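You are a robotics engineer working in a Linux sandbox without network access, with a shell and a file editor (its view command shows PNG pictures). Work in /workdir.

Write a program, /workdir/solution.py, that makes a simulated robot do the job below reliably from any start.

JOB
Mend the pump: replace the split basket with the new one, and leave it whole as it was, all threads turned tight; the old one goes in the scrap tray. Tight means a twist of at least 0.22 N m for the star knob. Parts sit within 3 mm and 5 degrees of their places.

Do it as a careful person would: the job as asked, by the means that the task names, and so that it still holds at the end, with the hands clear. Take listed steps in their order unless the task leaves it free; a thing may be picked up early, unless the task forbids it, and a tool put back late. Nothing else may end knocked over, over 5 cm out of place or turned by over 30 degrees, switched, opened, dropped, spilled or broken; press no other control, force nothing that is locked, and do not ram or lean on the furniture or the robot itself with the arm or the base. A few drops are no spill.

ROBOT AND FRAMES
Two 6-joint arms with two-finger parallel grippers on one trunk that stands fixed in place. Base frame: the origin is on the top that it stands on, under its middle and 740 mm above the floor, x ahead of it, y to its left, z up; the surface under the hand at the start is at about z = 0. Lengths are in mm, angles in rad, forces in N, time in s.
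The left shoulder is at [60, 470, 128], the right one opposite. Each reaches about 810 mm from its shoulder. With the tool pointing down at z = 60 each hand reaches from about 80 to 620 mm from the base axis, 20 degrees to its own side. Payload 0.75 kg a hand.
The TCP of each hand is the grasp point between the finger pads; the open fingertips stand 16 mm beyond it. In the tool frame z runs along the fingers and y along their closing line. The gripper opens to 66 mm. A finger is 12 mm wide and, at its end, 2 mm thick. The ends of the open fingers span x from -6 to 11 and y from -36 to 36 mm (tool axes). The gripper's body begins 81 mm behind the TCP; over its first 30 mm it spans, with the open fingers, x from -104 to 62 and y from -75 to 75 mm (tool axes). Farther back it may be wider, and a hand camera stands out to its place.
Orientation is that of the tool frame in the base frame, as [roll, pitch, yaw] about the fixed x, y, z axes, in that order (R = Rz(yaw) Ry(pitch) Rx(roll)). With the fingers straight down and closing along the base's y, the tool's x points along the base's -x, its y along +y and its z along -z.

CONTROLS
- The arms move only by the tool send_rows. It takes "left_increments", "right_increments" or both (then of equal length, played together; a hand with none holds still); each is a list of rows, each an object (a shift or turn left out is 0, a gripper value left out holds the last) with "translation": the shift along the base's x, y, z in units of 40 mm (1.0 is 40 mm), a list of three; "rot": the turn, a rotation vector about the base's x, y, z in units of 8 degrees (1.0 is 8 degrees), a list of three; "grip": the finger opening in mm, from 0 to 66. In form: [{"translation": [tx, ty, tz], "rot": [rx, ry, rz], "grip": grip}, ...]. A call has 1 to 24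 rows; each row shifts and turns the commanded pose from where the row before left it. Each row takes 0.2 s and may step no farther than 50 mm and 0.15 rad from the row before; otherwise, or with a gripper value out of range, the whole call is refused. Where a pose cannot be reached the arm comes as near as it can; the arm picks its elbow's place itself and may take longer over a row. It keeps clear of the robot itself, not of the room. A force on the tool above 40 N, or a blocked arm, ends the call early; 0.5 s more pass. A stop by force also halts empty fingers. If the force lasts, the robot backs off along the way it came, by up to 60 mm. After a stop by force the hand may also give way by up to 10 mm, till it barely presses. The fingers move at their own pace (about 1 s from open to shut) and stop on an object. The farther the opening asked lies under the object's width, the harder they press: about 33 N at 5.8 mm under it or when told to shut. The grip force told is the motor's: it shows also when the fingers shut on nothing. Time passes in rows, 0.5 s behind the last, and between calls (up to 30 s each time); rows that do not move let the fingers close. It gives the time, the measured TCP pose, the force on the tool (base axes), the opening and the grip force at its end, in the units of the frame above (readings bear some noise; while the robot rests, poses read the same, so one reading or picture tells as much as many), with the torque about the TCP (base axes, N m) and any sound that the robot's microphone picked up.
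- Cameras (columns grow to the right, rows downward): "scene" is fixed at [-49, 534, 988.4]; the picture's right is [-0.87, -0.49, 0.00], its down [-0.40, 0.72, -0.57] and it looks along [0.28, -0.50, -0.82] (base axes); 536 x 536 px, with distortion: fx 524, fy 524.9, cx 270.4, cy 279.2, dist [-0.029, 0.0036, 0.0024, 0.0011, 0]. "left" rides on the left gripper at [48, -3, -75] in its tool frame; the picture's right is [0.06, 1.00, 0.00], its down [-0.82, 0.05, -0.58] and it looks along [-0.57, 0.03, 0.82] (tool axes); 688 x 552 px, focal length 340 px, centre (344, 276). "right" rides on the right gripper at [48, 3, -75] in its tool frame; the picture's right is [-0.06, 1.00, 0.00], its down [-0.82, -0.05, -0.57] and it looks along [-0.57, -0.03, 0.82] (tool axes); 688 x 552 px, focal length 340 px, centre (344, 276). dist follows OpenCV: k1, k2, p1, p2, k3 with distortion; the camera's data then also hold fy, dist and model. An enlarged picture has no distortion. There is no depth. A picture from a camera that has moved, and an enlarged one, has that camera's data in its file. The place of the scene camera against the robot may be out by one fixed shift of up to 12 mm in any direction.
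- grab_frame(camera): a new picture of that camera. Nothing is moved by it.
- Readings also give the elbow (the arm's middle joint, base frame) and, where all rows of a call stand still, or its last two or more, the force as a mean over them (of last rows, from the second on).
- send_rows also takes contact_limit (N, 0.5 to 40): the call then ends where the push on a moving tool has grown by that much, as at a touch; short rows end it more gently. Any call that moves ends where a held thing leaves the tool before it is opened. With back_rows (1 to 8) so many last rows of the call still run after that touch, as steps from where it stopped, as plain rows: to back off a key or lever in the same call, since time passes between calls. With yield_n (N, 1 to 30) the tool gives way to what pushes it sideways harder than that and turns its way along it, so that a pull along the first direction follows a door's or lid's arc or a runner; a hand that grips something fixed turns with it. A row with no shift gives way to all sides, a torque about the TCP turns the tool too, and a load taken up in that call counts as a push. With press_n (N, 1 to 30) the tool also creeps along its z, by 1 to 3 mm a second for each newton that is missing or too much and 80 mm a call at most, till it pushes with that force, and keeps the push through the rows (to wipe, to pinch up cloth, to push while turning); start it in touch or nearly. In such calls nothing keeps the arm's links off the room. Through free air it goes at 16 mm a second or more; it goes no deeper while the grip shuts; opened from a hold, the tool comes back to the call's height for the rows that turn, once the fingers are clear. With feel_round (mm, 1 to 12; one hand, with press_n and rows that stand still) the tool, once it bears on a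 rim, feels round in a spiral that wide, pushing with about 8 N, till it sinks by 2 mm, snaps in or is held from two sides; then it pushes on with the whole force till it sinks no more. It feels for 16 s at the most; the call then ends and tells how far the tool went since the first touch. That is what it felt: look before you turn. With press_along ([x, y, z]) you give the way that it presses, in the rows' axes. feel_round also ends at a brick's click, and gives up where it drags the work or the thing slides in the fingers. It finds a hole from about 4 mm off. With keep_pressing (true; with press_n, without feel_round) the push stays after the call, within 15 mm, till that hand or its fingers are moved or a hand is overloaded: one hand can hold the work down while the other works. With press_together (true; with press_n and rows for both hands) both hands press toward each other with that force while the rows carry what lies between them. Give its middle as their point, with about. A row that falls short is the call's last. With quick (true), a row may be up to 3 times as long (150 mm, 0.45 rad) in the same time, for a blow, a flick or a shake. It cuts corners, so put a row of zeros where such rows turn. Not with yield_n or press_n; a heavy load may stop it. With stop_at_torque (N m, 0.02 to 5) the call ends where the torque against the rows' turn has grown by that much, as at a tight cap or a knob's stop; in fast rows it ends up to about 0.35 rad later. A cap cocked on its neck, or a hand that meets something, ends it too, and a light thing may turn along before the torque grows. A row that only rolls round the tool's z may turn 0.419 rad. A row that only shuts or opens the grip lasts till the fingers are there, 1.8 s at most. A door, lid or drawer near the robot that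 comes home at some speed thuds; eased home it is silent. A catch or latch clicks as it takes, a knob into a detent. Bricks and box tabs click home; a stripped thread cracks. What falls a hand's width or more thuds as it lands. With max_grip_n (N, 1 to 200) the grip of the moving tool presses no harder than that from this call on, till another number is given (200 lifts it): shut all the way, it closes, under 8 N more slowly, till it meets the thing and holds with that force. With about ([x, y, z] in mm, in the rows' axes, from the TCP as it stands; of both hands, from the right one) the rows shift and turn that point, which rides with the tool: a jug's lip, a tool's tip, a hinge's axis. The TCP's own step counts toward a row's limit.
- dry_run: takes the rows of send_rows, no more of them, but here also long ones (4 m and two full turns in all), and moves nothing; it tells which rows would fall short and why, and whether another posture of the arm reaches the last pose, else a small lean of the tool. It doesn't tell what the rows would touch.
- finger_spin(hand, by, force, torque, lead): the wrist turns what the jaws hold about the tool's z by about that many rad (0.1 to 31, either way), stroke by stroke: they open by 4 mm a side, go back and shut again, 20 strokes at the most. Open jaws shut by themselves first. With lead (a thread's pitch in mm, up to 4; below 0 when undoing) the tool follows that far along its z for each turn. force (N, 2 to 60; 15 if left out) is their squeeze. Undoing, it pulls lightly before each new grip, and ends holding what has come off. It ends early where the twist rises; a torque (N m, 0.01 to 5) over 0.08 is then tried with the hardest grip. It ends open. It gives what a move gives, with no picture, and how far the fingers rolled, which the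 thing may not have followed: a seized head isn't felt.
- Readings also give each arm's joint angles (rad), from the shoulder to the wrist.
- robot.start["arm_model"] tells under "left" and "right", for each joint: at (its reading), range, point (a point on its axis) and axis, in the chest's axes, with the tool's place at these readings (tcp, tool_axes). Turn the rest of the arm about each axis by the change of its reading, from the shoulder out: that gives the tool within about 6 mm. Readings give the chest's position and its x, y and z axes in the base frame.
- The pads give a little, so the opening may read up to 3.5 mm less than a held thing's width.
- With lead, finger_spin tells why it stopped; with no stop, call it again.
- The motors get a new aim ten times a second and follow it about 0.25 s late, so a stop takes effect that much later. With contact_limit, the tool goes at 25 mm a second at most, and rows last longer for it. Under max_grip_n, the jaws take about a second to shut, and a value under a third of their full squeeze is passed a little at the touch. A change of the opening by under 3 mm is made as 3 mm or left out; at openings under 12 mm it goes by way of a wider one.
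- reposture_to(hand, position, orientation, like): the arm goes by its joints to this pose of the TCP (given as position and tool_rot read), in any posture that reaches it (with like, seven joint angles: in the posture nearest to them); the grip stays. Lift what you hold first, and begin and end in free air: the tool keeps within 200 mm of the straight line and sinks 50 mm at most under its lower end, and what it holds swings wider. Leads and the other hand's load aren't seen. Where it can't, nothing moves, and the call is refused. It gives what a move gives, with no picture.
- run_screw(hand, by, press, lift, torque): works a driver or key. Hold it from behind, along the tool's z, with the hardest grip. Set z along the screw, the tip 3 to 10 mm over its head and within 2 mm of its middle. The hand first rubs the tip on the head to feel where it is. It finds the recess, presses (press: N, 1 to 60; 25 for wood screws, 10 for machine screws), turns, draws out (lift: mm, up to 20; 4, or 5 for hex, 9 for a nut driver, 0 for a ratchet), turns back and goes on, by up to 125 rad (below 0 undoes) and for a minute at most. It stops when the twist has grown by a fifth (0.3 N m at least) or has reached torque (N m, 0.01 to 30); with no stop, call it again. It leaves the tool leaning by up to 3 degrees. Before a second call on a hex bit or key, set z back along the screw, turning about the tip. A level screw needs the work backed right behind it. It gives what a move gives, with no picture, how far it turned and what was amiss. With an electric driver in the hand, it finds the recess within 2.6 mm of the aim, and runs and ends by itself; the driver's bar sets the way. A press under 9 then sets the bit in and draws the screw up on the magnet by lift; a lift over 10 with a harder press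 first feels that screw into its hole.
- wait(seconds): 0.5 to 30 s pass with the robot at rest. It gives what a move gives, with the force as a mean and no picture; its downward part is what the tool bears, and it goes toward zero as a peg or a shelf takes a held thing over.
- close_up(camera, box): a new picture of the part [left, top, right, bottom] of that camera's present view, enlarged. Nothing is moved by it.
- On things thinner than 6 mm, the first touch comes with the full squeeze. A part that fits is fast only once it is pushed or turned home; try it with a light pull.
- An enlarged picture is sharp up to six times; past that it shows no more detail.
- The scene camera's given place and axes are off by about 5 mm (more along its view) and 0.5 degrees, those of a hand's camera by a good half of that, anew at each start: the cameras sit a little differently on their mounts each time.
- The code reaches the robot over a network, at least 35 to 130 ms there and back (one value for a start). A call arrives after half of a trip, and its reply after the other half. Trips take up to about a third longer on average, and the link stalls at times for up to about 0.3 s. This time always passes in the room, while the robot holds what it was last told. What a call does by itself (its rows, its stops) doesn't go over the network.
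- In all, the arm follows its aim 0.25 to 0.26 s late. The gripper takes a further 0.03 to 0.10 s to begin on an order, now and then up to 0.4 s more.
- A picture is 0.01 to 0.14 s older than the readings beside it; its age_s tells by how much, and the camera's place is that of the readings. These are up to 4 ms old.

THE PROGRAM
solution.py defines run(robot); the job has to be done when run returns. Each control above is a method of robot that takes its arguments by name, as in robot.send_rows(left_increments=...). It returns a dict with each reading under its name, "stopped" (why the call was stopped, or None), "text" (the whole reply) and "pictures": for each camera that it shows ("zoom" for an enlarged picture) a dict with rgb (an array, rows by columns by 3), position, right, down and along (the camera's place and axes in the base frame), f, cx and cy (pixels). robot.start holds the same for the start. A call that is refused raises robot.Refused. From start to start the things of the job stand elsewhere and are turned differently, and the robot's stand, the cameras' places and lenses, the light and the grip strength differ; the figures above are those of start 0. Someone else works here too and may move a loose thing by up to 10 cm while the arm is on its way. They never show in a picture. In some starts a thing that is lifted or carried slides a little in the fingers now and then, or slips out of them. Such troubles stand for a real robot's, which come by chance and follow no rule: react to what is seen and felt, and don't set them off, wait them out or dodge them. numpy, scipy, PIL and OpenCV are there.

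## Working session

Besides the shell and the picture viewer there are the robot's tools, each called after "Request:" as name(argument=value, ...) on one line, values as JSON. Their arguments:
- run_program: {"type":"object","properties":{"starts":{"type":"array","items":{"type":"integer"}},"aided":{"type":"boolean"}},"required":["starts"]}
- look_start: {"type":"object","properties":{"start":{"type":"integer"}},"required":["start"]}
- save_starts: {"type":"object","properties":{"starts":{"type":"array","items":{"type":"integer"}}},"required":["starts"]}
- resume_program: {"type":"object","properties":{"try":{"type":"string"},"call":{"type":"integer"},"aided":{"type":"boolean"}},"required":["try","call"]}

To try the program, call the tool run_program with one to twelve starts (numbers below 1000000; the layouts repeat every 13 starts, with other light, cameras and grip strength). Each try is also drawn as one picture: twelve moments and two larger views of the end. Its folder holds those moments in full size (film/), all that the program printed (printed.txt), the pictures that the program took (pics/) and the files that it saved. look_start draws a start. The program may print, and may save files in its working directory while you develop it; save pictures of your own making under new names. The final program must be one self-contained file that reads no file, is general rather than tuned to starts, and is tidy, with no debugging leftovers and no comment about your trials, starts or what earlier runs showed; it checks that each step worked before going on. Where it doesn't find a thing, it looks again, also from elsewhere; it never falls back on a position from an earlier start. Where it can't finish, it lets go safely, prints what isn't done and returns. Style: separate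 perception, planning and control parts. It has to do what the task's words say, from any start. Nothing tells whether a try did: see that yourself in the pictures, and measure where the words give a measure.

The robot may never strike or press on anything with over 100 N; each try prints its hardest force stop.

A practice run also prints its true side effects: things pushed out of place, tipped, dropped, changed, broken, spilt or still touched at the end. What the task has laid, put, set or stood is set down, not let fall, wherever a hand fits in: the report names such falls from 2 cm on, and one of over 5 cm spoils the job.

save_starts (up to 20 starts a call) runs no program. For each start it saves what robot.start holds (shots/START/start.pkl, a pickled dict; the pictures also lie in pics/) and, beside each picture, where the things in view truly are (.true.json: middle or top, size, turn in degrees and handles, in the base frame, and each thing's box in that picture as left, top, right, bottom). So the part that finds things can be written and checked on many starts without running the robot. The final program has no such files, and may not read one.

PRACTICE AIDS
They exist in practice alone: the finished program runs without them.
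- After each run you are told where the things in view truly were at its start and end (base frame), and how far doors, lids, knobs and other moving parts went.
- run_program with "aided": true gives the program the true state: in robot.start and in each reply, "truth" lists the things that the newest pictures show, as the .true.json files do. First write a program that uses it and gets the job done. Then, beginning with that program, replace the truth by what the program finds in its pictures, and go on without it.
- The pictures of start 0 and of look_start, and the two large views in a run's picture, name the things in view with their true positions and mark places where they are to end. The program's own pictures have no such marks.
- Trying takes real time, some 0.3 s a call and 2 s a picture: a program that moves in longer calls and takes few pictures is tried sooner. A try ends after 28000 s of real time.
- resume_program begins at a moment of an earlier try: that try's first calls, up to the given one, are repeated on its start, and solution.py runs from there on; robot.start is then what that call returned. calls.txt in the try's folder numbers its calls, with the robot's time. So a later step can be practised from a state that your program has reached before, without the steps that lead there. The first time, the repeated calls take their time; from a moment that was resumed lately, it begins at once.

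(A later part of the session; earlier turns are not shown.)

```bash
cd /workdir; cat src/f_error.py src/f_world.py src/g_kin.py src/h_plan.py
```

```text
# =============================================================================
# Perception: where a hand truly is
# =============================================================================


class HandError:
    """Learns how far the true tool pose lies from the one the motors read.

    A Gaussian process over the joint angles: joint offsets, sag under the arm's own
    weight and under a load, a shift of the whole frame, and a small local remainder.
    """

    def __init__(self, chain):
        self.chain = chain
        self.postures, self.bases = [], np.zeros((0, 30))
        self.errors, self.weights, self.gram = np.zeros(0), np.zeros(0), np.zeros((0, 0))

    def basis(self, q, load):
        tool, jacobian, weight = self.chain.tool(q), self.chain.jacobian(q), self.chain.burden(q)
        frame = np.eye(6)
        frame[:3, 3:] = np.cross(np.eye(3), tool[:3, 3] - self.chain.shoulder).T
        own = np.kron(np.eye(2), tool[:3, :3])
        return np.hstack([jacobian * 1.6 * DEG,
                          jacobian * weight * [0, 1 / 700, 1 / 400, 1 / 100, 1 / 100, 0] * 0.6 * DEG,
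                          jacobian * -jacobian[2] * load / 2000 * 0.5 * DEG,
                          frame * [5, 5, 2, 0.2 * DEG, 0.2 * DEG, 0.5 * DEG],
                          own * [0.7, 0.7, 0.7, 0.3 * DEG, 0.3 * DEG, 0.3 * DEG]])

    def local(self, q, postures):
        distance = (((q - np.reshape(postures, (-1, 6))) / [0.3, 0.3, 0.4, 0.5, 0.4, 1.0]) ** 2).sum(1)
        return np.kron(np.exp(-0.5 * distance), spread(0.8, 0.8, 0.8, 0.2, 0.2, 0.2))

    def covariances(self, q, load):
        """Of the error at q with itself and with the errors that have been seen."""
        basis = self.basis(q, load)
        return basis @ basis.T + self.local(q, q), basis @ self.bases.T + self.local(q, self.postures)

    def at(self, q, load):
        """The error at q, as a nudge about the TCP."""
        return self.covariances(q, load)[1] @ self.weights

    def doubt(self, q, load):
        own, shared = self.covariances(q, load)
        return own - shared @ np.linalg.solve(self.gram, shared.T)

    def learn(self, q, load, error, noise):
        own, shared = self.covariances(q, load)
        self.gram = np.block([[self.gram, shared.T], [shared, own + noise]])
        self.postures.append(q)
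        self.bases = np.vstack([self.bases, self.basis(q, load)])
        self.errors = np.r_[self.errors, error]
        self.weights = np.linalg.solve(self.gram, self.errors)


# =============================================================================
# Perception: what is where
# =============================================================================

ROBOT = (cylinder(55, 0, 80) + joined(cylinder(32, z, z + 80, (-0.3 * (z - 20), 0)) for z in range(80, 720, 80))
         + joined(cylinder(102, 0, 20, (x, y)) + cylinder(68, 0, 170, (x, y)) + box((-140, y - 45, 0), (0, y + 45, 75))
                  for x, y in SHOULDERS))
NO_GO = ROBOT + box((-900, 690, -100), (900, 990, 990)) + box((-900, -990, -100), (900, -690, 990))   # with what lies past its sides


class World:
    """The pump, the loose parts and the table, in the base frame."""

    def __init__(self):
        self.pump = None
        self.table = Table()
        self.knobs = [Part("star knob", STAR_KNOB, upright(0, y, KNOB_Z)) for y in (STUD_Y, -STUD_Y)]
        self.bar = Part("clamp bar", CLAMP_BAR, upright(0, 0, BAR_Z, TURN / 4))
        self.lid = Part("strainer lid", STRAINER_LID, upright(0, 0, LID_Z))
        self.old = Part("split basket", STRAINER_BASKET, upright(0, 0, BASKET_Z))
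        self.new = Part("new basket", STRAINER_BASKET, self.old.seat)
        self.tray = Part("scrap tray", SCRAP_TRAY)
        self.parts = self.knobs + [self.bar, self.lid, self.old, self.new, self.tray]
        for part in self.knobs + [self.bar, self.lid, self.old]:
            part.mount = part.seat

    def frame_of(self, part):
        return part.frame if part.mount is None else self.pump @ part.mount

    def twins(self, part):
        """The frames of the other parts that look like a part."""
        frames = [self.frame_of(other) for other in self.parts if other.kind is part.kind and other is not part]
        return [frame for frame in frames if frame is not None]

    def pump_shape(self, but=None):
        """The pump with the parts that show on it, in its own frame."""
        shut = self.lid.mount is not None
        shown = [part for part in self.parts if part.mount is not None and part is not but
                 and not (shut and part.kind is STRAINER_BASKET)]
        return joined([PUMP] + [OPEN_POT] * (not shut) + [part.kind.shape.placed(part.mount) for part in shown])

    def loose(self, but=()):
        """The things that stand on the table."""
        return joined(part.kind.shape.placed(part.frame) for part in self.parts if part.frame is not None and part not in but)

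    def things(self, *but):
        """Everything that stands about, but for the given parts."""
        pump = [] if self.pump is None else [self.pump_shape(but[0] if but else None).placed(self.pump)]
        return joined(pump + [self.loose(but)])

    def taken(self, part):
        """What leaves no room for a part on the table: the other things and the places kept for them; the baskets take turns."""
        others = [other for other in self.parts if other is not part and {other.kind, part.kind} != {STRAINER_BASKET}]
        return joined([self.things(part), ROBOT] + [other.kind.shape.placed(other.berth) for other in others if other.berth is not None])

# =============================================================================
# Planning: what an arm can reach
# =============================================================================

DOWN = np.diag([-1.0, 1.0, -1.0])
OPEN = 66.0


def pointing(heading, tilt):
    """Tool axes with the fingers leaning from straight down toward heading, closing across it."""
    return turn_z(heading) @ turn_y(-tilt) @ DOWN


class Chain:
    """One arm's links.  Angles: waist, shoulder, elbow bend, forearm roll, wrist bend, wrist roll."""

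    def __init__(self, start, side):
        model = start["arm_model"][side]
        points = np.array(model["point"]) + start["chest position"]
        tcp = np.array(model["tcp"]) + start["chest position"]
        self.shoulder = points[1]
        self.upper, self.fore, self.hand = (length(points[3] - points[1]), length(points[5] - points[3]),
                                            length(tcp - points[5]))
        used = [0, 1, 3, 4, 5, 6]
        zero = self.angles(pose(tcp, Rotation.from_matrix(np.array(model["tool_axes"]).T).as_matrix()))
        zero = (zero - np.array(model["at"])[used]) * [0, 1, 1, 0, 1, 0]
        self.low, self.high = np.array(model["range"])[used].T + zero

    def wrist_offset(self, tool):
        return tool[:3, 3] - self.hand * tool[:3, 2] - self.shoulder

    def angles(self, tool):
        offset = self.wrist_offset(tool)
        span = min(length(offset), self.upper + self.fore - 1.2)
        bend = math.acos(max(-1.0, (span ** 2 - self.upper ** 2 - self.fore ** 2) / (2 * self.upper * self.fore)))
        shoulder = (math.atan2(math.hypot(offset[0], offset[1]), offset[2])
                    - math.atan2(self.fore * math.sin(bend), self.upper + self.fore * math.cos(bend)))
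        rest = (turn_z(bearing(offset)) @ turn_y(shoulder + bend)).T @ tool[:3, :3]
        return np.array([bearing(offset), shoulder, bend, math.atan2(rest[1, 2], rest[0, 2]),
                         math.acos(np.clip(rest[2, 2], -1, 1)), math.atan2(rest[2, 1], -rest[2, 0])])

    def links(self, q):
        """Joint axes, points on them, and the tool's pose."""
        waist = turn_z(q[0])
        fore = waist @ turn_y(q[1] + q[2])
        rolled = fore @ turn_z(q[3])
        axes = rolled @ turn_y(q[4]) @ turn_z(q[5])
        elbow = self.shoulder + self.upper * (waist @ turn_y(q[1]))[:, 2]
        wrist = elbow + self.fore * fore[:, 2]
        return (np.array([UP, waist[:, 1], waist[:, 1], fore[:, 2], rolled[:, 1], axes[:, 2]]),
                np.array([self.shoulder, self.shoulder, elbow, wrist, wrist, wrist]),
                pose(wrist + self.hand * axes[:, 2], axes))

    def tool(self, q):
        return self.links(q)[2]

    def jacobian(self, q):
        axes, points, tool = self.links(q)
        return np.vstack([np.cross(axes, tool[:3, 3] - points).T, axes.T])

    def allowed(self, q):
        """The nearest angles that are safely inside the joints' ranges."""
        return np.clip(q, np.maximum(self.low + 0.015, [-4, -4, 0.12, -4, -4, -4]), self.high - 0.015)

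    def burden(self, q):
        """A measure of the torque that the arm's own weight puts on each joint."""
        axes, points, tool = self.links(q)
        masses = (points[1:4] + [points[2], points[3], tool[:3, 3]]) / 2
        levers = [(masses[first:] - point).sum(0) for first, point in zip((3, 0, 1, 2, 2, 3), points)]
        return (np.cross(levers, -UP) * axes).sum(1)

    def elbow_room(self, q):
        """How much farther the elbow may swing out beside or behind the shoulder, where a wall may stand."""
        x, y = self.upper * math.sin(q[1]) * turn_z(q[0])[:2, 0]
        return min(110 - y * np.sign(self.shoulder[1]), 160 + x)

    def ease(self, tool):
        """How well a pose is within reach: 1 is comfortable, below 0 is out of reach."""
        q = self.angles(tool)
        span = length(self.wrist_offset(tool))
        return min(1.0, (self.upper + self.fore - 4 - span) / 30, (span - 220) / 60, (q[4] - 0.35) / 0.3,
                   (min((q - self.low).min(), (self.high - q).min()) - 0.08) / 0.15, (self.elbow_room(q) - 10) / 40)



# =============================================================================
# Planning: holds, places and routes.  A hold is a part's pose in the tool's frame.
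# =============================================================================

APPROACH = 35.0     # the straight way into a grasp, along the fingers
MARGIN = 25.0       # what the hand keeps clear of things by, where it can
LEAST_GAP = 10.0
LEAST_EASE = 0.3
LEAST_SWING = 45 * DEG
ANYWHERE, SEAT, TRAY_PLACE = "table", "seat", "tray"


def hand_points(opening):
    """Points on the fingers, the gripper's body and the wrist, in the tool's frame."""
    shape = box((-30, -75, -125), (30, 75, -81)) + box((-104, -35, -135), (70, 35, -81)) + cylinder(42, -230, -125)
    shape += box((35, -25, -81), (70, 25, -62))
    for low_x, high_x, thick, low_z, high_z in ((-6, 11, 4, 4, 16), (-15, 16, 17, -20, 4), (-29, 21, 36, -81, -20)):
        shape += box((low_x, opening / 2, low_z), (high_x, opening / 2 + thick, high_z))
        shape += box((low_x, -opening / 2 - thick, low_z), (high_x, -opening / 2, high_z))
    return shape.skin(26)


def opening_for(kind):
    return kind.width + 17


def pad_of(kind):
    """The point of the tool that takes a part's handle; a knob's is on the wrist's axis."""
    return np.array([0.0 if kind is STAR_KNOB else 2.5, 0.0, kind.depth])


def grasp_of(kind, frame, axes):
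    """The tool pose, with these axes, that takes a part at frame by its handle."""
    return pose(transform(frame, UP * kind.handle) - axes @ pad_of(kind), axes)


def hold_for(kind, heading, tilt):
    return inverse(grasp_of(kind, np.eye(4), pointing(heading, tilt)))


def backed(tool, distance=APPROACH):
    return shifted(tool, -distance * tool[:3, 2])


def level_axes(tool):
    """Upright axes with y under the fingers' closing line."""
    return turn_z(bearing(tool[:3, 1]) - TURN / 4)


def hangs_straight(axes):
    return -axes[2, 2] > math.cos(3 * DEG)


def lift_for(part, on_pump):
    """How far a part goes straight up from its place before it is free."""
    if not on_pump:
        return 60.0 if part.kind is STRAINER_BASKET else 40.0
    return (RIM_Z + 28 if part.kind is STRAINER_BASKET else STUD_TOP + 13) - part.seat[2, 3]


@dataclass
class Carry:
    """A way to take a part: with which arm, how held, and whether it first goes to a spot on the table."""
    cost: float
    side: str
    hold: np.ndarray
    relay: np.ndarray = None


class Planner:
    def __init__(self, world, chains):
        self.world, self.chains = world, chains
        self.hands = {kind: hand_points(opening_for(kind)) for kind in (STAR_KNOB, CLAMP_BAR, STRAINER_LID, STRAINER_BASKET)}

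    # --- single poses ---

    def rest_pose(self, side, swing=0.0, radius=240.0):
        """Up and out of the way, swung by so much toward the middle."""
        shoulder = self.chains[side].shoulder
        heading = -math.copysign(swing, shoulder[1])
        return pose(shoulder * (1, 1, 0) + turn_z(heading) @ (radius, 0, 345), pointing(heading, 5 * DEG))

    def look_poses(self, side, point, distance):
        """Poses from which the hand's camera sees point clear of the fingers, from about that far if it can."""
        chain, things = self.chains[side], self.world.things()
        heading, obstacles, hand = bearing(point - chain.shoulder), things + NO_GO, hand_points(OPEN)
        for farther in (0, 50, 100, 160, -50):
            sight = np.array([48, 0, -75]) + (distance + farther) * np.array([-math.sin(15 * DEG), 0, math.cos(15 * DEG)])
            for tilt in range(0, 61, 5):
                axes = pointing(heading, tilt * DEG)
                tool = pose(point - axes @ sight, axes)
                points = transform(tool, hand)
                if chain.ease(tool) > 0.6 and min(obstacles.gap(points).min(), self.world.table.clearance(points).min()) > MARGIN:
                    yield tool
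                    break

    def raised(self, side, tool, rise):
        """The tool pose so much higher, leaning outward as far as its reach demands, or None."""
        chain = self.chains[side]
        axis = np.cross(tool[:3, 3] - chain.shoulder, UP)
        for lean in range(0, 31, 5):
            higher = nudge(np.r_[UP * rise, axis / length(axis) * lean * DEG], tool[:3, 3]) @ tool
            if chain.ease(higher) > LEAST_EASE:
                return higher
        return None

    def swing(self, side, frame, axes):
        """How far the tool can turn either way, from these axes, about a knob on its stud."""
        if hangs_straight(axes):
            return 2.6
        top = levelled(frame, KNOB_Z + THREAD)
        for turn in range(80, 0, -5):
            if all(self.chains[side].ease(grasp_of(STAR_KNOB, top, turn_z(s * turn * DEG) @ axes)) > 0.55 for s in (-1, 1)):
                return turn * DEG
        return 0.0

    # --- holds and places ---

    def strain(self, side, part, frame, hold, on_pump, obstacles):
        """How awkward it is to have a part so held at frame; None where it can't be done, with less to spare once it is held."""
        chain, tool, held = self.chains[side], frame @ inverse(hold), self.world.frame_of(part) is None
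        ease = min(chain.ease(t) for t in (tool, shifted(tool, UP * lift_for(part, on_pump)), backed(tool)))
        if ease < (0 if held else LEAST_EASE):
            return None
        if on_pump and part.kind is STAR_KNOB and not held and self.swing(side, frame, tool[:3, :3]) < LEAST_SWING:
            return None
        points = transform(tool, self.hands[part.kind])
        body = points[self.hands[part.kind][:, 2] < -30]
        gap = min(obstacles.gap(points).min(), body[:, 2].min(), PUMP.gap(within(self.world.pump, body)).min())
        if gap < (4 if held else LEAST_GAP):
            return None
        q = chain.angles(tool)
        return (14 * (1 - ease) + 3 * abs(q[5]) + 6 * abs(q[3]) + max(0.0, MARGIN - gap)
                + 0.3 * max(0.0, -self.world.table.clearance(points).min()))

    def obstacles_for(self, part, on_pump):
        """What the whole hand has to keep clear of at a part; on the pump, the fingertips may come near that."""
        return NO_GO + (self.world.loose([part]) if on_pump else self.world.things(part))

    def holds(self, side, part, frame, on_pump):
        """The holds in which an arm can take a part at frame, as (cost, hold), best first."""
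        kind, obstacles = part.kind, self.obstacles_for(part, on_pump)
        outward = bearing(frame[:3, 3] - self.chains[side].shoulder) - yaw_of(frame)
        turns = (0,) if kind is STAR_KNOB and on_pump else (0, -30, 30, -60, 60, -90, 90)
        found = []
        for heading in (0.0, math.pi) if kind.flat else [outward + turn * DEG for turn in turns]:
            for tilt in range(0, 41, 2 if kind is STAR_KNOB and on_pump else 4):
                hold = hold_for(kind, heading, tilt * DEG)
                strain = self.strain(side, part, frame, hold, on_pump, obstacles)
                if strain is not None:
                    found.append((strain + tilt * (2 if kind is STAR_KNOB else 0.7), hold))
        return sorted(found, key=lambda option: option[0])

    def facing(self, side, position, hold, turns):
        """Frames at position in which the hand points outward, but for the turns (degrees)."""
        outward = bearing(position - self.chains[side].shoulder) - bearing(-hold[0, :3])
        return [upright(*position, outward + turn * DEG) for turn in turns]

    def spots(self, side, part):
        """Bare places on the table for a part, as (cost, position), best first."""
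        world, radius = self.world, np.abs(part.kind.shape.edges[:, :2]).max()
        reach = 0.5 * radius if part.kind is CLAMP_BAR else radius
        places = world.table.grid[::5, ::5].reshape(-1, 3)
        room = np.minimum(world.table.room(places), world.taken(part).gap(places + UP * 10) - 15) - reach
        out = np.linalg.norm((places - self.chains[side].shoulder)[:, :2], axis=1)
        excess = [(70 - room) / 2.5, (120 - places[:, 0]) / 8, (np.abs(places[:, 1]) - 430) / 12,
                  (130 - ROBOT.gap(places + UP * 150)) / 4]
        cost = np.abs(out - 360) / 12 + np.linalg.norm(places - world.pump[:3, 3], axis=1) / 60 + np.maximum(excess, 0).sum(0)
        order = [i for i in np.argsort(cost) if room[i] > 14 and 190 < out[i] < 640]
        return [(cost[i], places[i]) for i in order]

    def with_room(self, part, frames):
        """Those of the frames at which a part stands on bare table, clear of everything else."""
        skin = part.kind.shape.skin() * (1, 1, 0)
        points = np.array([transform(frame, skin) for frame in frames])
        free = (self.world.table.room(points).min(1) > 12) & (self.world.taken(part).gap(points + UP * 10).min(1) > 28)
        return [frame for frame, is_free in zip(frames, free) if is_free]

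    def places(self, side, part, hold, goal):
        """Where a held part can go, as (cost, frame), best first."""
        world, kind = self.world, part.kind
        obstacles = self.obstacles_for(part, goal == SEAT)
        if goal == SEAT:
            seat = world.pump @ part.seat
            if kind is STAR_KNOB:
                groups = [[(0.0, frame) for frame in self.facing(side, seat[:3, 3], hold, (0,))]]
            else:
                turns = (0, 180) if kind.flat else range(0, 360, 30)
                groups = [[(0.0 if turn == 0 else 4.0 if kind.flat else 25.0, seat @ upright(0, 0, 0, turn * DEG)) for turn in turns]]
        elif goal == TRAY_PLACE:
            groups = [[(abs(x) + abs(y), frame) for x in (0, -12, 12) for y in (0, -12, 12) for frame in
                       self.facing(side, transform(world.tray.frame, (x, y, TRAY_FLOOR)), hold, range(-90, 91, 30))]]
        else:
            if world.old.mount is not None:
                obstacles += BASKET.placed(world.tray.frame)
            spots = ([] if part.berth is None else [(0.0, part.berth[:3, 3])]) + self.spots(side, part)[:150]
            groups = ([(cost, frame) for frame in self.with_room(part, self.facing(side, spot, hold, range(-90, 91, 30)))]
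                      for cost, spot in spots)
        found = []
        for group in groups:
            strains = [(cost, frame, self.strain(side, part, frame, hold, goal == SEAT, obstacles)) for cost, frame in group]
            found += [(cost + strain, frame) for cost, frame, strain in strains if strain is not None]
            if len(found) > 25:
                break
        return sorted(found, key=lambda option: option[0])

    def direct(self, part, frame, on_pump, goal, sides):
        """The best way to bring a part from frame to goal in one hold, or None."""
        best = None
        for side in sides:
            for cost, hold in self.holds(side, part, frame, on_pump)[:2 if goal == ANYWHERE else None]:
                if best is not None and cost >= best.cost:
                    break
                places = self.places(side, part, hold, goal)
                if places:
                    total = cost + places[0][0] * (0.5 if goal == ANYWHERE else 1.0)
                    if best is None or total < best.cost:
                        best = Carry(total, side, hold)
        return best

    def carry(self, part, goal):
        """The best way to bring a part to goal, by way of a spot on the table where need be, or None."""
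        frame, on_pump = self.world.frame_of(part), part.mount is not None
        best = self.direct(part, frame, on_pump, goal, self.chains)
        if goal == ANYWHERE or (best is not None and best.cost < 55):
            return best
        for second in self.chains:
            onward = self.direct(part, self.world.pump @ part.seat if goal == SEAT else self.world.tray.frame, goal == SEAT, goal, [second])
            if onward is None:
                continue
            for first in self.chains:
                relay = self.relay(part, frame, on_pump, first, second, goal)
                if relay is not None and (best is None or relay.cost < best.cost):
                    best = relay
        return best

    def relay(self, part, frame, on_pump, first, second, goal):
        """A spot to which one arm can bring a part and from which the second can take it to goal, or None."""
        holds, obstacles = self.holds(first, part, frame, on_pump)[:8], self.obstacles_for(part, False)
        shoulders = [self.chains[side].shoulder for side in (first, second)]
        spots = sorted(self.spots(first, part), key=lambda s: s[0] / 4 + max(length(s[1] - p) for p in shoulders) / 10)
        for _, spot in spots[:40 if holds else 0]:
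            for place in self.with_room(part, [upright(*spot, turn * DEG) for turn in range(0, 360, 30)]):
                strains = [(cost, hold, self.strain(first, part, place, hold, False, obstacles)) for cost, hold in holds]
                ways = [(cost + strain, hold) for cost, hold, strain in strains if strain is not None]
                onward = self.direct(part, place, False, goal, [second]) if ways else None
                if onward is not None:
                    cost, hold = min(ways, key=lambda way: way[0])
                    return Carry(30 + max(cost, onward.cost), first, hold, place)
        return None

    def keep_berths(self):
        """Keep places on the table for the baskets that change hands and for the parts that come off; tells whether all got one."""
        world = self.world
        for part in world.parts:
            part.berth = None
        for part, goal in [(world.old, TRAY_PLACE), (world.new, SEAT)] + [(part, ANYWHERE) for part in [world.lid, world.bar] + world.knobs]:
            way = self.carry(part, goal)
            if way is None:
                return False
            part.berth = self.places(way.side, part, way.hold, goal)[0][1] if goal == ANYWHERE else way.relay
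        return True

    # --- routes ---

    def route(self, side, start, goal, points, obstacles):
        """Tool poses between which the arm can go by its joints from start to goal, or None.

        points are those of the hand and its load, in the tool's frame.
        """
        chain = self.chains[side]

        def gaps(q):
            """From the known things and from the unknown areas; and where the tool is."""
            _, joints, tool = chain.links(q)
            cloud = transform(tool, points)
            forearm = np.linspace(joints[2], joints[3], 7)
            known = min(obstacles.gap(cloud).min(), obstacles.gap(forearm).min() - 40, cloud[:, 2].min() + 8, chain.elbow_room(q))
            return np.array([known, self.world.table.clearance(cloud).min()]), tool[:3, 3]

        nodes = [start, goal]
        for end in (start, goal):
            nodes += [self.raised(side, end, rise) for rise in (40, 90, 150, 220, 300) if end[2, 3] + rise < 520]
            for rise in (0, 70):
                nodes += [self.raised(side, shifted(end, turn_z(turn * DEG) @ (100, 0, 0)), rise) for turn in range(0, 360, 45)]
        nodes = [node for node in nodes if node is not None]
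        postures = np.array([chain.angles(node) for node in nodes])
        ends = [gaps(q) for q in postures[:2]]

        def toll(q):
            """What it costs to pass through a posture that comes near things."""
            room, place = gaps(q)
            near_ends = [at_end - (1.5, 20) + np.array([0.3, 0.15]) * length(place - end) for at_end, end in ends]
            due = np.min([(MARGIN, 10)] + near_ends, axis=0)
            return np.inf if room[0] < min(due[0], LEAST_GAP) else np.maximum(due - room, 0) @ (300, 15)

        lengths = np.linalg.norm((postures[:, None] - postures) * [400, 450, 350, 100, 150, 30], axis=-1) + 60
        costs, checked = lengths + [toll(q) for q in postures], set()
        while True:
            before = dijkstra(costs, indices=0, return_predecessors=True)[1]
            if before[1] < 0:
                return None
            order = [1]
            while order[0] != 0:
                order.insert(0, before[order[0]])
            legs = [leg for leg in zip(order, order[1:]) if leg not in checked]
            if not legs:
                return [nodes[i] for i in order[1:]]
            a, b = legs[0]
            costs[a, b] += max(map(toll, np.linspace(postures[a], postures[b], 3 + int(lengths[a, b] / 22))[1:-1]))
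            checked.add((a, b))
```

```bash
cd /workdir; cat src/k_arm.py
```

```text
# =============================================================================
# Control: one arm
# =============================================================================


class Mishap(Exception):
    """Something went wrong that another try may put right."""


class Failure(Exception):
    """The job can't go on."""


class Friction:
    """Learns where each joint comes to rest against its aim.

    A Kalman filter for each joint: an offset, a sag under the arm's weight, and the
    slack by which the joint trails its aim in the direction in which it last moved.
    """

    SIZE = np.array([1.2, 3.0, 2.0, 1.3, 1.5, 1.3]) / 1000   # scatter of a joint's stopping place, rad

    def __init__(self):
        self.state = np.array([[0, 0, 3], [4, 12, 19], [2, 3, 6], [0, 0, 3], [0, 0, 4], [0, 0, 3.5]]) / 1000
        self.doubt = np.array([np.diag((size * np.array([1.5, 1.5, 1.5])) ** 2) for size in self.SIZE])

    @staticmethod
    def terms(burden, way):
        return np.c_[np.ones(6), burden / 500, -way]

    def lag(self, burden, way):
        return (self.state * self.terms(burden, way)).sum(1)

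    def learn(self, burden, way, miss, travel):
        """Take in by how much a move missed; after a long one the joints' swing has a part in that."""
        self.doubt[:, 0, 0] += self.SIZE ** 2 * (0.06 + 0.3 * min(travel, 1.0))
        self.doubt[:, 2, 2] += self.SIZE ** 2 * 0.02
        for joint in np.flatnonzero(way):
            terms = self.terms(burden, way)[joint]
            shared = self.doubt[joint] @ terms
            gain = shared / (terms @ shared + (self.SIZE[joint] * min(1 + 12 * travel, 6)) ** 2)
            self.state[joint] += gain * np.clip(miss[joint], -0.015, 0.015)
            self.doubt[joint] -= np.outer(gain, shared)


class Arm:
    """Moves one arm in true poses, making up for its joints' friction and its pose error."""

    def __init__(self, robot, side):
        self.robot, self.side = robot, side
        self.chain = Chain(robot.start, side)
        self.error = HandError(self.chain)
        self.friction = Friction()
        self.reply = robot.start
        self.mount = inverse(self.read) @ View(robot.start["pictures"][side]).frame   # of the camera
        self.samples = [robot.start["pictures"][side]]
        self.aim = None     # the commanded pose, while it is known
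        self.load = 0.0     # weight in the hand, N

    # --- readings ---

    def reading(self, name):
        return self.reply[f"{self.side}_{name}"]

    @property
    def read(self):
        return pose(self.reading("position"), Rotation.from_euler("xyz", self.reading("tool_rot")).as_matrix())

    @property
    def q(self):
        return self.chain.angles(self.read)

    @property
    def opening(self):
        return self.reading("gripper_width")

    @property
    def twist(self):
        """The torque that the hand exerts about its fingers' direction."""
        return -float(self.read[:3, 2] @ self.reading("torque"))

    @property
    def tool(self):
        """The true pose of the tool, as well as it is known."""
        read = self.read
        return nudge(self.error.at(self.q, self.load), read[:3, 3]) @ read

    def to_read(self, tool):
        """What the motors read when the tool truly is at this pose."""
        read = tool
        for _ in range(3):
            error = self.error.at(self.chain.angles(read), self.load)
            read = pose(tool[:3, 3] - error[:3], rotation(-error[3:]) @ tool[:3, :3])
        return read

    # --- commands ---

    def send(self, steps, grip=None, **options):
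        """Play pose steps as rows, after a row that sets the grip; tells whether a torque limit ended them."""
        rows = [{"translation": [float(v) for v in step[:3] / 40], "rot": [float(v) for v in step[3:] / (8 * DEG)]}
                for step in steps]
        if grip is not None:
            rows.insert(0, {"grip": float(grip)})
        for step in steps:
            self.aim = nudge(step, self.aim[:3, 3]) @ self.aim
        for first in range(0, len(rows), 24):
            try:
                self.reply = self.robot.send_rows(**{f"{self.side}_increments": rows[first:first + 24]}, **options)
            except self.robot.Refused as refusal:
                self.aim = None
                raise Mishap(str(refusal)) from refusal
            stopped, short = self.reply["stopped"], any("out of reach" in key for key in self.reply)
            if stopped or short:
                self.aim = None
                if stopped and "stop_at_torque" in options and "torque" in stopped:
                    return True
                if stopped and "arm on something" in stopped:
                    raise Failure(f"the {self.side} arm is blocked")
                raise Mishap(stopped or f"the {self.side} arm fell short")
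        return False

    def sync(self):
        """Give the arm an absolute aim where it is, if its commanded pose is not known."""
        if self.aim is None:
            self.aim = self.chain.tool(self.q - self.friction.lag(self.chain.burden(self.q), np.zeros(6)))
            angles = Rotation.from_matrix(self.aim[:3, :3]).as_euler("xyz")
            with suppress(self.robot.Refused):
                self.reply = self.robot.reposture_to(hand=self.side, position=self.aim[:3, 3].tolist(),
                                                     orientation=angles.tolist(), like=list(self.reading("joint angles")))

    def drive(self, postures, free=True, **options):
        """Go through joint angles, one set a row, each joint's aim leading it by its slack; like send.

        The lead is taken out at the end, or the joints would creep on. Their friction is
        learnt from where they end, unless the way may not be free and they got stuck.
        """
        self.sync()
        begin = due = self.q
        aims, way = [], np.zeros(6)
        for wanted in postures:
            moves = np.abs(wanted - due) > 0.0006
            way, due = np.where(moves, np.sign(wanted - due), way), np.where(moves, wanted, due)
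            aims.append(due - self.friction.lag(self.chain.burden(due), way))
        burden, before, steps = self.chain.burden(due), self.aim, []
        for aim in aims + aims[-1:] * 2 + [due - self.friction.lag(burden, np.zeros(6))]:
            after = self.chain.tool(self.chain.allowed(aim))
            step = difference(after, before)
            parts = math.ceil(max(length(step[:3]) / 48, length(step[3:]) / 0.145, 1e-9))
            steps += [step / parts] * parts
            before = after
        if self.send(steps, **options):
            return True
        miss = self.q - due
        if free and np.abs(miss).max() > 0.04:
            self.aim = None
        elif free or length(miss[1:3]) < 0.5 * length((due - begin)[1:3]):
            self.friction.learn(burden, way, miss, length((due - begin)[1:3]))
        return False

    @staticmethod
    def shares(change, pace):
        """How far along a move each row ends, with a soft start and stop."""
        count = max(1, math.ceil(1.3 * max(length(change[:3]) / pace, length(change[3:]) / min(0.14, pace / 150))))
        shares = np.arange(1, count + 1) / count
        return shares - 0.05 * np.sin(TURN * shares)

    def glide(self, goal, pace=12.0, free=True):
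        """Move the tool straight to a true pose, at most pace mm a row."""
        begin = self.read
        change = difference(self.to_read(goal), begin)
        self.drive([self.chain.angles(nudge(change * share, begin[:3, 3]) @ begin) for share in self.shares(change, pace)], free)

    def sweep(self, goals, pace=38.0):
        """Go by the joints through true poses."""
        postures = [self.q]
        for goal in goals:
            begin, end = postures[-1], self.chain.angles(self.to_read(goal))
            change = self.chain.jacobian((begin + end) / 2) @ (end - begin)
            postures += [begin + (end - begin) * share for share in self.shares(change, pace)]
        self.drive(postures[1:])

    def trim(self, goal, point=(0, 0, 0), free=True):
        """Make a small move to a true pose, with most care for a point of the tool.

        A big joint that has little to do stays put and the wrist makes up for it.
        """
        q = self.q
        wanted = self.chain.angles(self.to_read(goal)) - q
        held = np.abs(wanted) < [0.003, 0.004, 0.003, 0, 0, 0]
        jacobian = self.chain.jacobian(q)
        jacobian[:3] += np.cross(jacobian[3:].T, goal[:3, :3] @ point).T
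        jacobian *= np.array([1, 1, 0.3, 50, 50, 90])[:, None]
        change = np.zeros(6)
        change[~held] = np.linalg.lstsq(jacobian[:, ~held], jacobian @ wanted, rcond=0.02)[0]
        self.drive([q + change / 2, q + change], free)

    def is_at(self, goal, within, point=(0, 0, 0)):
        """Whether a point of the tool is within so many mm of its place sideways, and the rest near enough."""
        tool = self.tool
        miss, turn = transform(goal, point) - transform(tool, point), difference(goal, tool)[3:]
        return (length(miss[:2]) < within and abs(miss[2]) < within + 1.2
                and abs(turn[2]) < within / 90 and length(turn[:2]) < (0.6 + within / 2) * DEG)

    def settle(self, goal, within=1.0, point=(0, 0, 0), tries=6):
        """Creep up to a true pose."""
        for _ in range(tries):
            if self.is_at(goal, within, point):
                return
            if length(goal[:3, 3] - self.tool[:3, 3]) > 8:
                self.glide(goal)
            else:
                self.trim(goal, point)

    def relax(self):
        """Stop pressing."""
        self.drive([self.q], free=False)

    def roll(self, angle, pace=0.41, **options):
        """Turn the wrist alone about the tool's z; tells whether a torque limit ended that."""
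        self.sync()
        count = max(1, math.ceil(abs(angle) / pace))
        return self.send([np.r_[0, 0, 0, self.aim[:3, 2] * angle / count]] * count, **options)

    def orbit(self, pivot, angle, pace, press, **options):
        """Turn the tool, aiming press mm too low, clockwise about the vertical through pivot; like roll."""
        begin, change = shifted(self.tool, -UP * press), np.r_[0, 0, 0, -UP * angle]
        tools = [nudge(change * share, pivot) @ begin for share in self.shares(change, 150 * pace)]
        return self.drive([self.chain.angles(self.to_read(tool)) for tool in tools], False, **options)

    def grip(self, opening, force=200):
        self.send([], grip=opening, max_grip_n=force)
        return self.opening

    # --- camera ---

    def picture(self):
        return self.robot.grab_frame(camera=self.side)["pictures"][self.side]

    def view(self):
        """A new picture from the hand's camera, with the fingers masked out."""
        tool = self.tool
        view = View(self.picture(), tool @ self.mount)
        mask_fingers(view, tool, self.opening)
        return view

    def calibrate(self):
        """Find how the camera sits on the hand, with one more picture of the open fingers; tells whether that worked."""
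        self.samples.append(self.picture())
        mount = camera_mount(self.samples, self.mount)
        if mount is not None:
            self.mount = mount
        return mount is not None

    def match(self, view, shape, frame, drift, others=()):
        """Fit an upright shape in the hand's picture.

        drift (mm, degrees) is how far the thing may lie from frame on its level. Gives the
        fit and the covariances of the hand's error and of the drift, about the TCP.
        """
        pivot = self.tool[:3, 3]
        own = self.error.doubt(self.q, self.load) + spread(0.3, 0.3, 0.3, 0.1, 0.1, 0.1)
        lever = np.eye(6)
        lever[:3, 3:] = np.cross(np.eye(3), pivot - frame[:3, 3]).T
        loose = lever @ spread(drift[0], drift[0], 0, 0, 0, drift[1]) @ lever.T
        depth = max(80.0, view.project(transform(frame, shape.edges[:, :3].mean(0)))[1])
        radius = 1000 * math.sqrt(np.trace(own[3:, 3:])) + 1000 * math.sqrt(np.trace((own + loose)[:3, :3]) / 3) / depth
        return search_shape(view, shape, frame, 2 * own + loose, pivot, others, int(np.clip(radius, 9, 120))), own, loose

    def locate(self, view, shape, frame, drift, others=()):
        """The frame of an upright shape in the hand's picture, or None where it isn't within the drift.

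        What is seen is shared between the thing's place and the hand's error, and the
        view's own pose is corrected.
        """
        tool = self.tool
        fit, own, loose = self.match(view, shape, frame, drift, others)
        if not fit.is_good(0.55):
            return None
        noise = np.linalg.inv(fit.information / 3 + np.linalg.inv(100 * (own + loose))) + spread(0.15, 0.15, 0.15, 0.05, 0.05, 0.05)
        seen = difference(fit.frame @ inverse(frame) @ tool, tool)
        share = np.linalg.solve(own + loose + noise, seen)
        if seen @ share > 40:
            return None
        self.error.learn(self.q, self.load, difference(frame @ inverse(fit.frame) @ tool, self.read), noise + loose)
        view.frame = self.tool @ self.mount
        return levelled(nudge(loose @ share, tool[:3, 3]) @ frame, frame[2, 3])
```

```bash
cd /workdir; cat src/m_hand.py
```

```text
# =============================================================================
# Control: what one hand does with its camera and its fingers
# =============================================================================

NUDGED, MOVED, GUESSED = (1.5, 0.5), (12.0, 5.0), (25.0, 6.0)   # how far a thing may be off: mm, degrees
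FIRM, STRONG, MEDIUM, LIGHT, FAINT = 200, 20, 12, 8, 2          # grips, N
SNUG, TIGHT = 0.14, 0.42                                        # twists on a knob, N m


def fit_part(view, kind, frame, doubt, pivot, others=(), radius=15):
    """Fit a part whose pose is roughly known; a knob may be turned any way."""
    turns = (0, -20, 20) if kind is STAR_KNOB else (0,)
    return best_of([search_shape(view, kind.shape, frame @ upright(0, 0, 0, turn * DEG), doubt, pivot, others, radius)
                    for turn in turns])


class Hand:
    def __init__(self, arm, world, planner):
        self.arm, self.side, self.world, self.planner = arm, arm.side, world, planner
        self.part = self.hold = None    # what is held, and its pose in the tool's frame

    # --- going ---

    def points(self):
        """Points on the hand and its load, in the tool's frame."""
        load = [] if self.part is None else [transform(self.hold, self.part.kind.shape.skin())]
        return np.vstack([hand_points(self.arm.opening)] + load)

    def way_to(self, goal):
        return self.planner.route(self.side, self.arm.tool, goal, self.points(), self.world.things() + NO_GO)

    def travel(self, goal):
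        """Go to a pose, clear of everything."""
        route = self.way_to(goal)
        if not route:
            raise Mishap(f"the {self.side} hand has no clear way")
        self.arm.sweep(route)

    def rest(self, swing=0.0):
        goal = self.planner.rest_pose(self.side, swing)
        if length(difference(goal, self.arm.tool) * [1, 1, 1, 200, 200, 200]) > 45:
            self.travel(goal)

    def look_at(self, point, distance):
        for goal in self.planner.look_poses(self.side, point, distance):
            route = self.way_to(goal)
            if route:
                self.arm.sweep(route)
                return self.view()
        raise Mishap(f"the {self.side} hand can't get a look")

    # --- seeing ---

    def view(self):
        """A new picture, from which the hold of a held part is corrected."""
        view = self.arm.view()
        if self.part is not None:
            self.see_hold(view)
        return view

    def see_hold(self, view):
        tool, kind = self.arm.tool, self.part.kind
        if self.arm.opening < kind.width - 6:
            raise Mishap(f"the {self.part.name} slipped out of the fingers")
        axes = np.kron(np.eye(2), level_axes(tool))
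        doubt = axes @ spread(0.6 if kind is CLAMP_BAR else 2.5, 0.5, 3, 1, 4, 1) @ axes.T
        if kind is STAR_KNOB:
            doubt += spread(0, 0, 0, 2, 2, 12)
        fit = fit_part(view, kind, tool @ self.hold, doubt, transform(tool @ self.hold, UP * kind.handle), radius=30)
        if fit.is_good(0.5):
            self.hold = inverse(tool) @ fit.frame
        return fit.is_good(0.5)

    def in_the_way(self, part=None):
        """What may hide a loose part, or else the pump, as (shape, frame) pairs."""
        things = self.world.loose() if part is None else self.world.things(part)
        held = [] if self.part is None else [(self.part.kind.shape, self.arm.tool @ self.hold)]
        return [(things, np.eye(4))] + held

    def see_pump(self, view, drifts=(NUDGED,), guess=None, but=None):
        """Correct the pump's place; tells whether the picture shows it."""
        for drift in drifts:
            frame = self.arm.locate(view, self.world.pump_shape(but), self.world.pump if guess is None else guess,
                                    drift, self.in_the_way())
            if frame is not None:
                self.world.pump = frame
                return True
        return False

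    def see_loose(self, view, part, drift=MOVED, guess=None):
        """Correct the place of a part on the table; tells whether the picture shows it."""
        frame = self.arm.locate(view, part.kind.shape, part.frame if guess is None else guess, drift, self.in_the_way(part))
        if frame is not None:
            part.frame = frame
        return frame is not None

    def see_mount(self, view, part, doubt):
        """Correct where a part sits on the pump; tells whether the picture shows it."""
        frame = self.world.frame_of(part)
        others = [(self.world.pump_shape(part), self.world.pump)]
        fit = fit_part(view, part.kind, frame, doubt, transform(frame, UP * part.kind.handle), others)
        if fit.is_good(0.55):
            part.mount = inverse(self.world.pump) @ fit.frame
        return fit.is_good(0.55)

    def see_closely(self, part):
        """Correct the place of a part that is under the hand."""
        view = self.view()
        if part.mount is None:
            seen = self.see_loose(view, part, (4.0, 2.0))
        else:
            self.see_pump(view)
            seen = self.see_mount(view, part, spread(1.5, 1.5, 1, 0.3, 0.3, 12 if part.kind is STAR_KNOB else 1))
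        if not seen:
            raise Mishap(f"the {part.name} is not where it was")

    # --- taking ---

    def reach(self, part, hold):
        """Put the open fingers round a part; gives the tool's axes there."""
        arm, world, kind = self.arm, self.world, part.kind
        grasp = world.frame_of(part) @ inverse(hold)
        arm.grip(opening_for(kind))
        self.travel(backed(grasp))
        self.see_closely(part)
        frame = world.frame_of(part)
        grasp = frame @ inverse(hold) if kind.flat else grasp_of(kind, frame, grasp[:3, :3])
        arm.settle(backed(grasp), 3.0, tries=2)
        for _ in range(2):
            arm.glide(grasp, 8)
            if arm.tool[2, 3] < grasp[2, 3] + 6:
                break
        else:
            raise Mishap(f"the fingers met something at the {part.name}")
        arm.settle(grasp, 1.0, pad_of(kind), tries=4)
        return grasp[:3, :3]

    def clasp(self, part, force):
        """Shut the fingers on a part; gives the hold."""
        hold = inverse(self.arm.tool) @ self.world.frame_of(part)
        if abs(self.arm.grip(0, force) - part.kind.width) > 4.5:
            raise Mishap(f"the fingers missed the {part.name}")
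        return shifted(hold, (0, -transform(hold, UP * part.kind.handle)[1], 0))

    def adopt(self, part, hold):
        self.part, self.hold, self.arm.load = part, hold, part.kind.weight
        part.frame, part.mount, part.tight = None, None, False

    def lift(self, height, guarded):
        """Draw the held part straight up; where guarded, bit by bit, letting go if it is caught."""
        arm, name = self.arm, self.part.name
        start = arm.tool
        for rise in (7, 16, 28) if guarded else ():
            arm.glide(shifted(start, UP * rise), 5, free=False)
            if arm.tool[2, 3] < start[2, 3] + rise - 9:
                arm.glide(start, 5, free=False)
                self.let_go()
                raise Mishap(f"the {name} is caught")
        arm.glide(shifted(start, UP * height), 10)

    def take(self, part, hold):
        on_pump = part.mount is not None
        axes = self.reach(part, hold)
        if on_pump and part.kind is STAR_KNOB:
            Knobwork(self, part, axes).unscrew()
        else:
            self.adopt(part, self.clasp(part, FIRM))
            self.lift(lift_for(part, on_pump), on_pump)
        self.view()

    def come_clear(self, part):
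        """Get away from the work on a part after a mishap, with the part if it is still held."""
        arm = self.arm
        if self.part is not None and arm.grip(0, FIRM) < part.kind.width - 6:
            self.let_go()
        if self.part is None:
            arm.grip(opening_for(part.kind))
            if arm.tool[2, 3] < 300:
                self.withdraw()
            return
        frame = arm.tool @ self.hold
        on_pump = length((frame - self.world.pump @ part.seat)[:2, 3]) < 40
        rise = (part.seat[2, 3] if on_pump else 0.0) + lift_for(part, on_pump) - frame[2, 3]
        if rise > 5:
            self.lift(rise, on_pump and rise > 28)
        self.view()

    # --- putting ---

    def over(self, frame, height):
        """The tool pose that holds the part so high over frame."""
        return shifted(frame, UP * height) @ inverse(self.hold)

    def height_over(self, frame):
        return (self.arm.tool @ self.hold)[2, 3] - frame[2, 3]

    def lower(self, frame, beyond):
        """Lower the held part toward frame, and up to beyond mm past it, till it bears; gives its height over frame."""
        height = aim = self.height_over(frame)
        while aim > -beyond and height - aim < 4 + np.clip(height - 1, 0, 3):
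            aim = min(aim, height + 2) - 3
            self.arm.glide(self.over(frame, aim), 4, free=False)
            height = self.height_over(frame)
        return height

    def let_go(self):
        """Open the fingers; gives where the part was."""
        frame, part = self.arm.tool @ self.hold, self.part
        self.arm.relax()
        self.arm.grip(opening_for(part.kind))
        self.part, self.hold, self.arm.load, part.trail = None, None, 0.0, frame[:3, 3]
        return frame

    def withdraw(self):
        self.arm.glide(backed(self.arm.tool))

    def hover(self, places, on_pump):
        """Carry the held part to over the first of the places to which there is a way; gives that one."""
        for frame in places[:12]:
            route = self.way_to(self.over(frame, lift_for(self.part, on_pump) + (0 if on_pump else frame[2, 3])))
            if route:
                self.arm.sweep(route)
                return frame
        raise Mishap(f"the {self.side} hand can't get to a place for the {self.part.name}")

    def set_down(self, frame):
        """Stand the held part on the table or in the tray."""
        part = self.part
        self.view()
        self.arm.glide(self.over(frame, 12))
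        if not -14 < self.lower(frame, 22) < 10:
            self.world.table.rule_out(frame[:3, 3])
            raise Mishap(f"the {part.name} finds no stand there")
        part.frame = levelled(self.let_go(), frame[2, 3])
        self.withdraw()
        self.see_closely(part)

    def fit_on(self, frame):
        """Put the held part on the pump."""
        arm, world, part, kind = self.arm, self.world, self.part, self.part.kind
        mount = shifted(inverse(world.pump) @ frame, UP * THREAD * (kind is STAR_KNOB))
        self.see_pump(self.view(), (NUDGED, MOVED))
        for offset in ((0, 0), (1, 0), (-1, 0), (0, 0), (2, 0), (-2, 0), (0, 1), (0, -1), (1, 1), (-1, -1), (1, -1), (-1, 1)):
            arm.settle(self.over(world.pump @ mount, self.height_over(world.pump @ mount)), 3.0, tries=1)
            arm.glide(self.over(world.pump @ mount, kind.entry + 5), 8)
            self.see_pump(self.view())
            frame = shifted(world.pump @ mount, level_axes(arm.tool)[:, :2] @ offset * 1.4 * kind.play)
            arm.settle(self.over(frame, kind.entry + 3), 0.7 * kind.play, self.hold[:3, 3])
            if self.lower(frame, 8) < min(4.0, 0.6 * kind.entry):
                part.mount = mount
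                if kind is not STAR_KNOB:
                    self.let_go()
                    return self.withdraw()
                if Knobwork(self, part, arm.tool[:3, :3]).takes_thread():
                    return self.screw_home(part, True)
        raise Mishap(f"the {part.name} does not go into its place")

    def screw_home(self, knob, on_thread):
        """Screw down a knob that is on its stud; if it turns out not to be on the thread, it is left in the hand."""
        holds = self.planner.holds(self.side, knob, self.world.frame_of(knob), True)
        if not holds:
            raise Mishap("the star knob is out of reach")
        work = Knobwork(self, knob, self.reach(knob, holds[0][1]))
        if on_thread or not work.comes_off():
            work.screw()
            self.withdraw()


class Knobwork:
    """A hand at a knob on its stud.  Its turn counts clockwise from above, from the tool axes of the grasp."""

    def __init__(self, hand, knob, axes):
        self.hand, self.arm, self.world, self.knob, self.axes = hand, hand.arm, hand.world, knob, axes
        self.swing = hand.planner.swing(hand.side, self.world.frame_of(knob), axes)
        self.unseen = 0.0   # how far the knob has been turned since the last look at it

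    @property
    def turn(self):
        return wrap(bearing(self.axes[:, 1]) - bearing(self.arm.tool[:3, 1]))

    def grasp(self, turn):
        return grasp_of(STAR_KNOB, self.world.frame_of(self.knob), turn_z(-turn) @ self.axes)

    def spin(self, turn, pace=0.41, press=0.0, **options):
        """Bring the hand round the knob's axis to a turn; tells whether a torque limit ended that."""
        if hangs_straight(self.axes):
            return self.arm.roll(turn - self.turn, pace, **options)
        return self.arm.orbit(self.world.frame_of(self.knob)[:3, 3], turn - self.turn, pace, press, **options)

    def look(self):
        """Correct the pump's place by the knob's, and the knob's height where the count of its turns is clearly wrong."""
        knob, before = self.knob, self.knob.mount
        if not self.hand.see_mount(self.hand.view(), knob, spread(1.5, 1.5, 2, 0.1, 0.1, 12)):
            raise Mishap("the star knob is not where it was")
        shift = self.world.pump[:3, :3] @ (knob.mount - before)[:3, 3]
        self.world.pump = shifted(self.world.pump, shift * (1, 1, 0))
        knob.mount = upright(*before[:2, 3], before[2, 3] + shift[2] * (abs(shift[2]) > 2.5), yaw_of(knob.mount))
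        self.unseen = 0.0

    def regrip(self, turn):
        """Let go and bring the open fingers round to a turn."""
        self.spin(turn, grip=opening_for(STAR_KNOB))
        if self.unseen > 1.5 * TURN:
            self.look()
        self.arm.settle(self.grasp(turn), 1.3, tries=3)

    def stroke(self, turn, force, limit, pace=0.41, press=0.0):
        """Grip the knob and go to a turn, or till the twist has grown by limit; gives the angle and whether it has."""
        knob, before = self.knob, self.turn
        stiff = self.spin(turn, pace, press, grip=0, max_grip_n=force, stop_at_torque=limit)
        if abs(self.arm.opening - STAR_KNOB.width) > 4.5:
            raise Mishap("the fingers missed the star knob")
        angle = self.turn - before
        height = np.clip(knob.mount[2, 3] - angle * PITCH / TURN, KNOB_Z, KNOB_Z + THREAD)
        knob.mount = levelled(knob.mount @ upright(0, 0, 0, -angle), height)
        centred = length((self.arm.tool - self.grasp(self.turn))[:2, 3]) < 3
        self.unseen += abs(angle) if centred else math.inf
        return abs(angle), stiff

    def comes_off(self):
        """Draw the knob up with a grip too faint to lift the pump; tells whether it is still in the fingers then."""
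        hand, arm, knob = self.hand, self.arm, self.knob
        start, hold = arm.tool, hand.clasp(knob, FAINT)
        with suppress(Mishap):
            arm.glide(shifted(start, UP * 27), 5, free=False)
        if arm.tool[2, 3] > start[2, 3] + 21 and arm.opening > STAR_KNOB.width - 3:
            hand.adopt(knob, hold)
            arm.grip(0, FIRM)
            return True
        arm.grip(opening_for(STAR_KNOB))
        self.unseen = math.inf
        return False

    def takes_thread(self):
        """Start the held knob, which is pressed on its stud, on the thread; where it doesn't take, it is held over it."""
        self.hand.part = None
        self.stroke(0.6, FIRM, TIGHT, 0.2, 2.0)
        self.arm.relax()
        return not self.comes_off()

    def unscrew(self):
        """Turn the knob off its stud, never letting go of it where it may be free; ends holding it."""
        left, unsure = (KNOB_Z + THREAD - self.knob.mount[2, 3]) / PITCH * TURN + 0.8, 1.6
        if left < 1.5 * TURN and self.comes_off():
            return
        turned = 0.0
        while turned < 2.5 * THREAD / PITCH * TURN:
            start, last = min(left, self.swing), left < max(self.swing, unsure + 0.2)
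            self.regrip(start)
            angle, stiff = self.stroke(0.0 if last else max(-self.swing, start - left + unsure),
                                       *((STRONG, 2.0) if turned < 2 else (LIGHT, TIGHT)))
            turned, left = turned + max(angle, 0.5), left - angle
            if last or stiff:
                if self.comes_off():
                    return
                left = max(left, 1.3)
        raise Mishap("the star knob does not come off")

    def screw(self):
        """Turn the knob down its thread and tighten it."""
        turned = 0.0
        while turned < 1.6 * THREAD / PITCH * TURN:
            self.regrip(-self.swing)
            left = (self.knob.mount[2, 3] - KNOB_Z) / PITCH * TURN
            angle, stiff = self.stroke(self.swing, MEDIUM, SNUG, 0.41 if left > 2 * self.swing + 0.5 else 0.11)
            turned += max(angle, 0.5)
            if (stiff or self.arm.twist > SNUG) and self.tighten():
                self.knob.tight = True
                return
        raise Mishap("the star knob does not go tight")

    def tighten(self):
        """Turn the knob slowly, grip by grip, till it stands the twist that is due; gives up if it still runs freely."""
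        arm = self.arm
        self.unseen = math.inf
        for _ in range(6):
            self.regrip(0.0)
            arm.grip(0, FIRM)
            twists = [0.0]
            while len(twists) <= 10 and twists[-1] < TIGHT:
                arm.roll(0.03)
                twists.append(arm.twist)
            if len(twists) <= 7:
                arm.grip(opening_for(STAR_KNOB))
                return True
            if max(twists[-3:]) < SNUG:
                break
        return False
```

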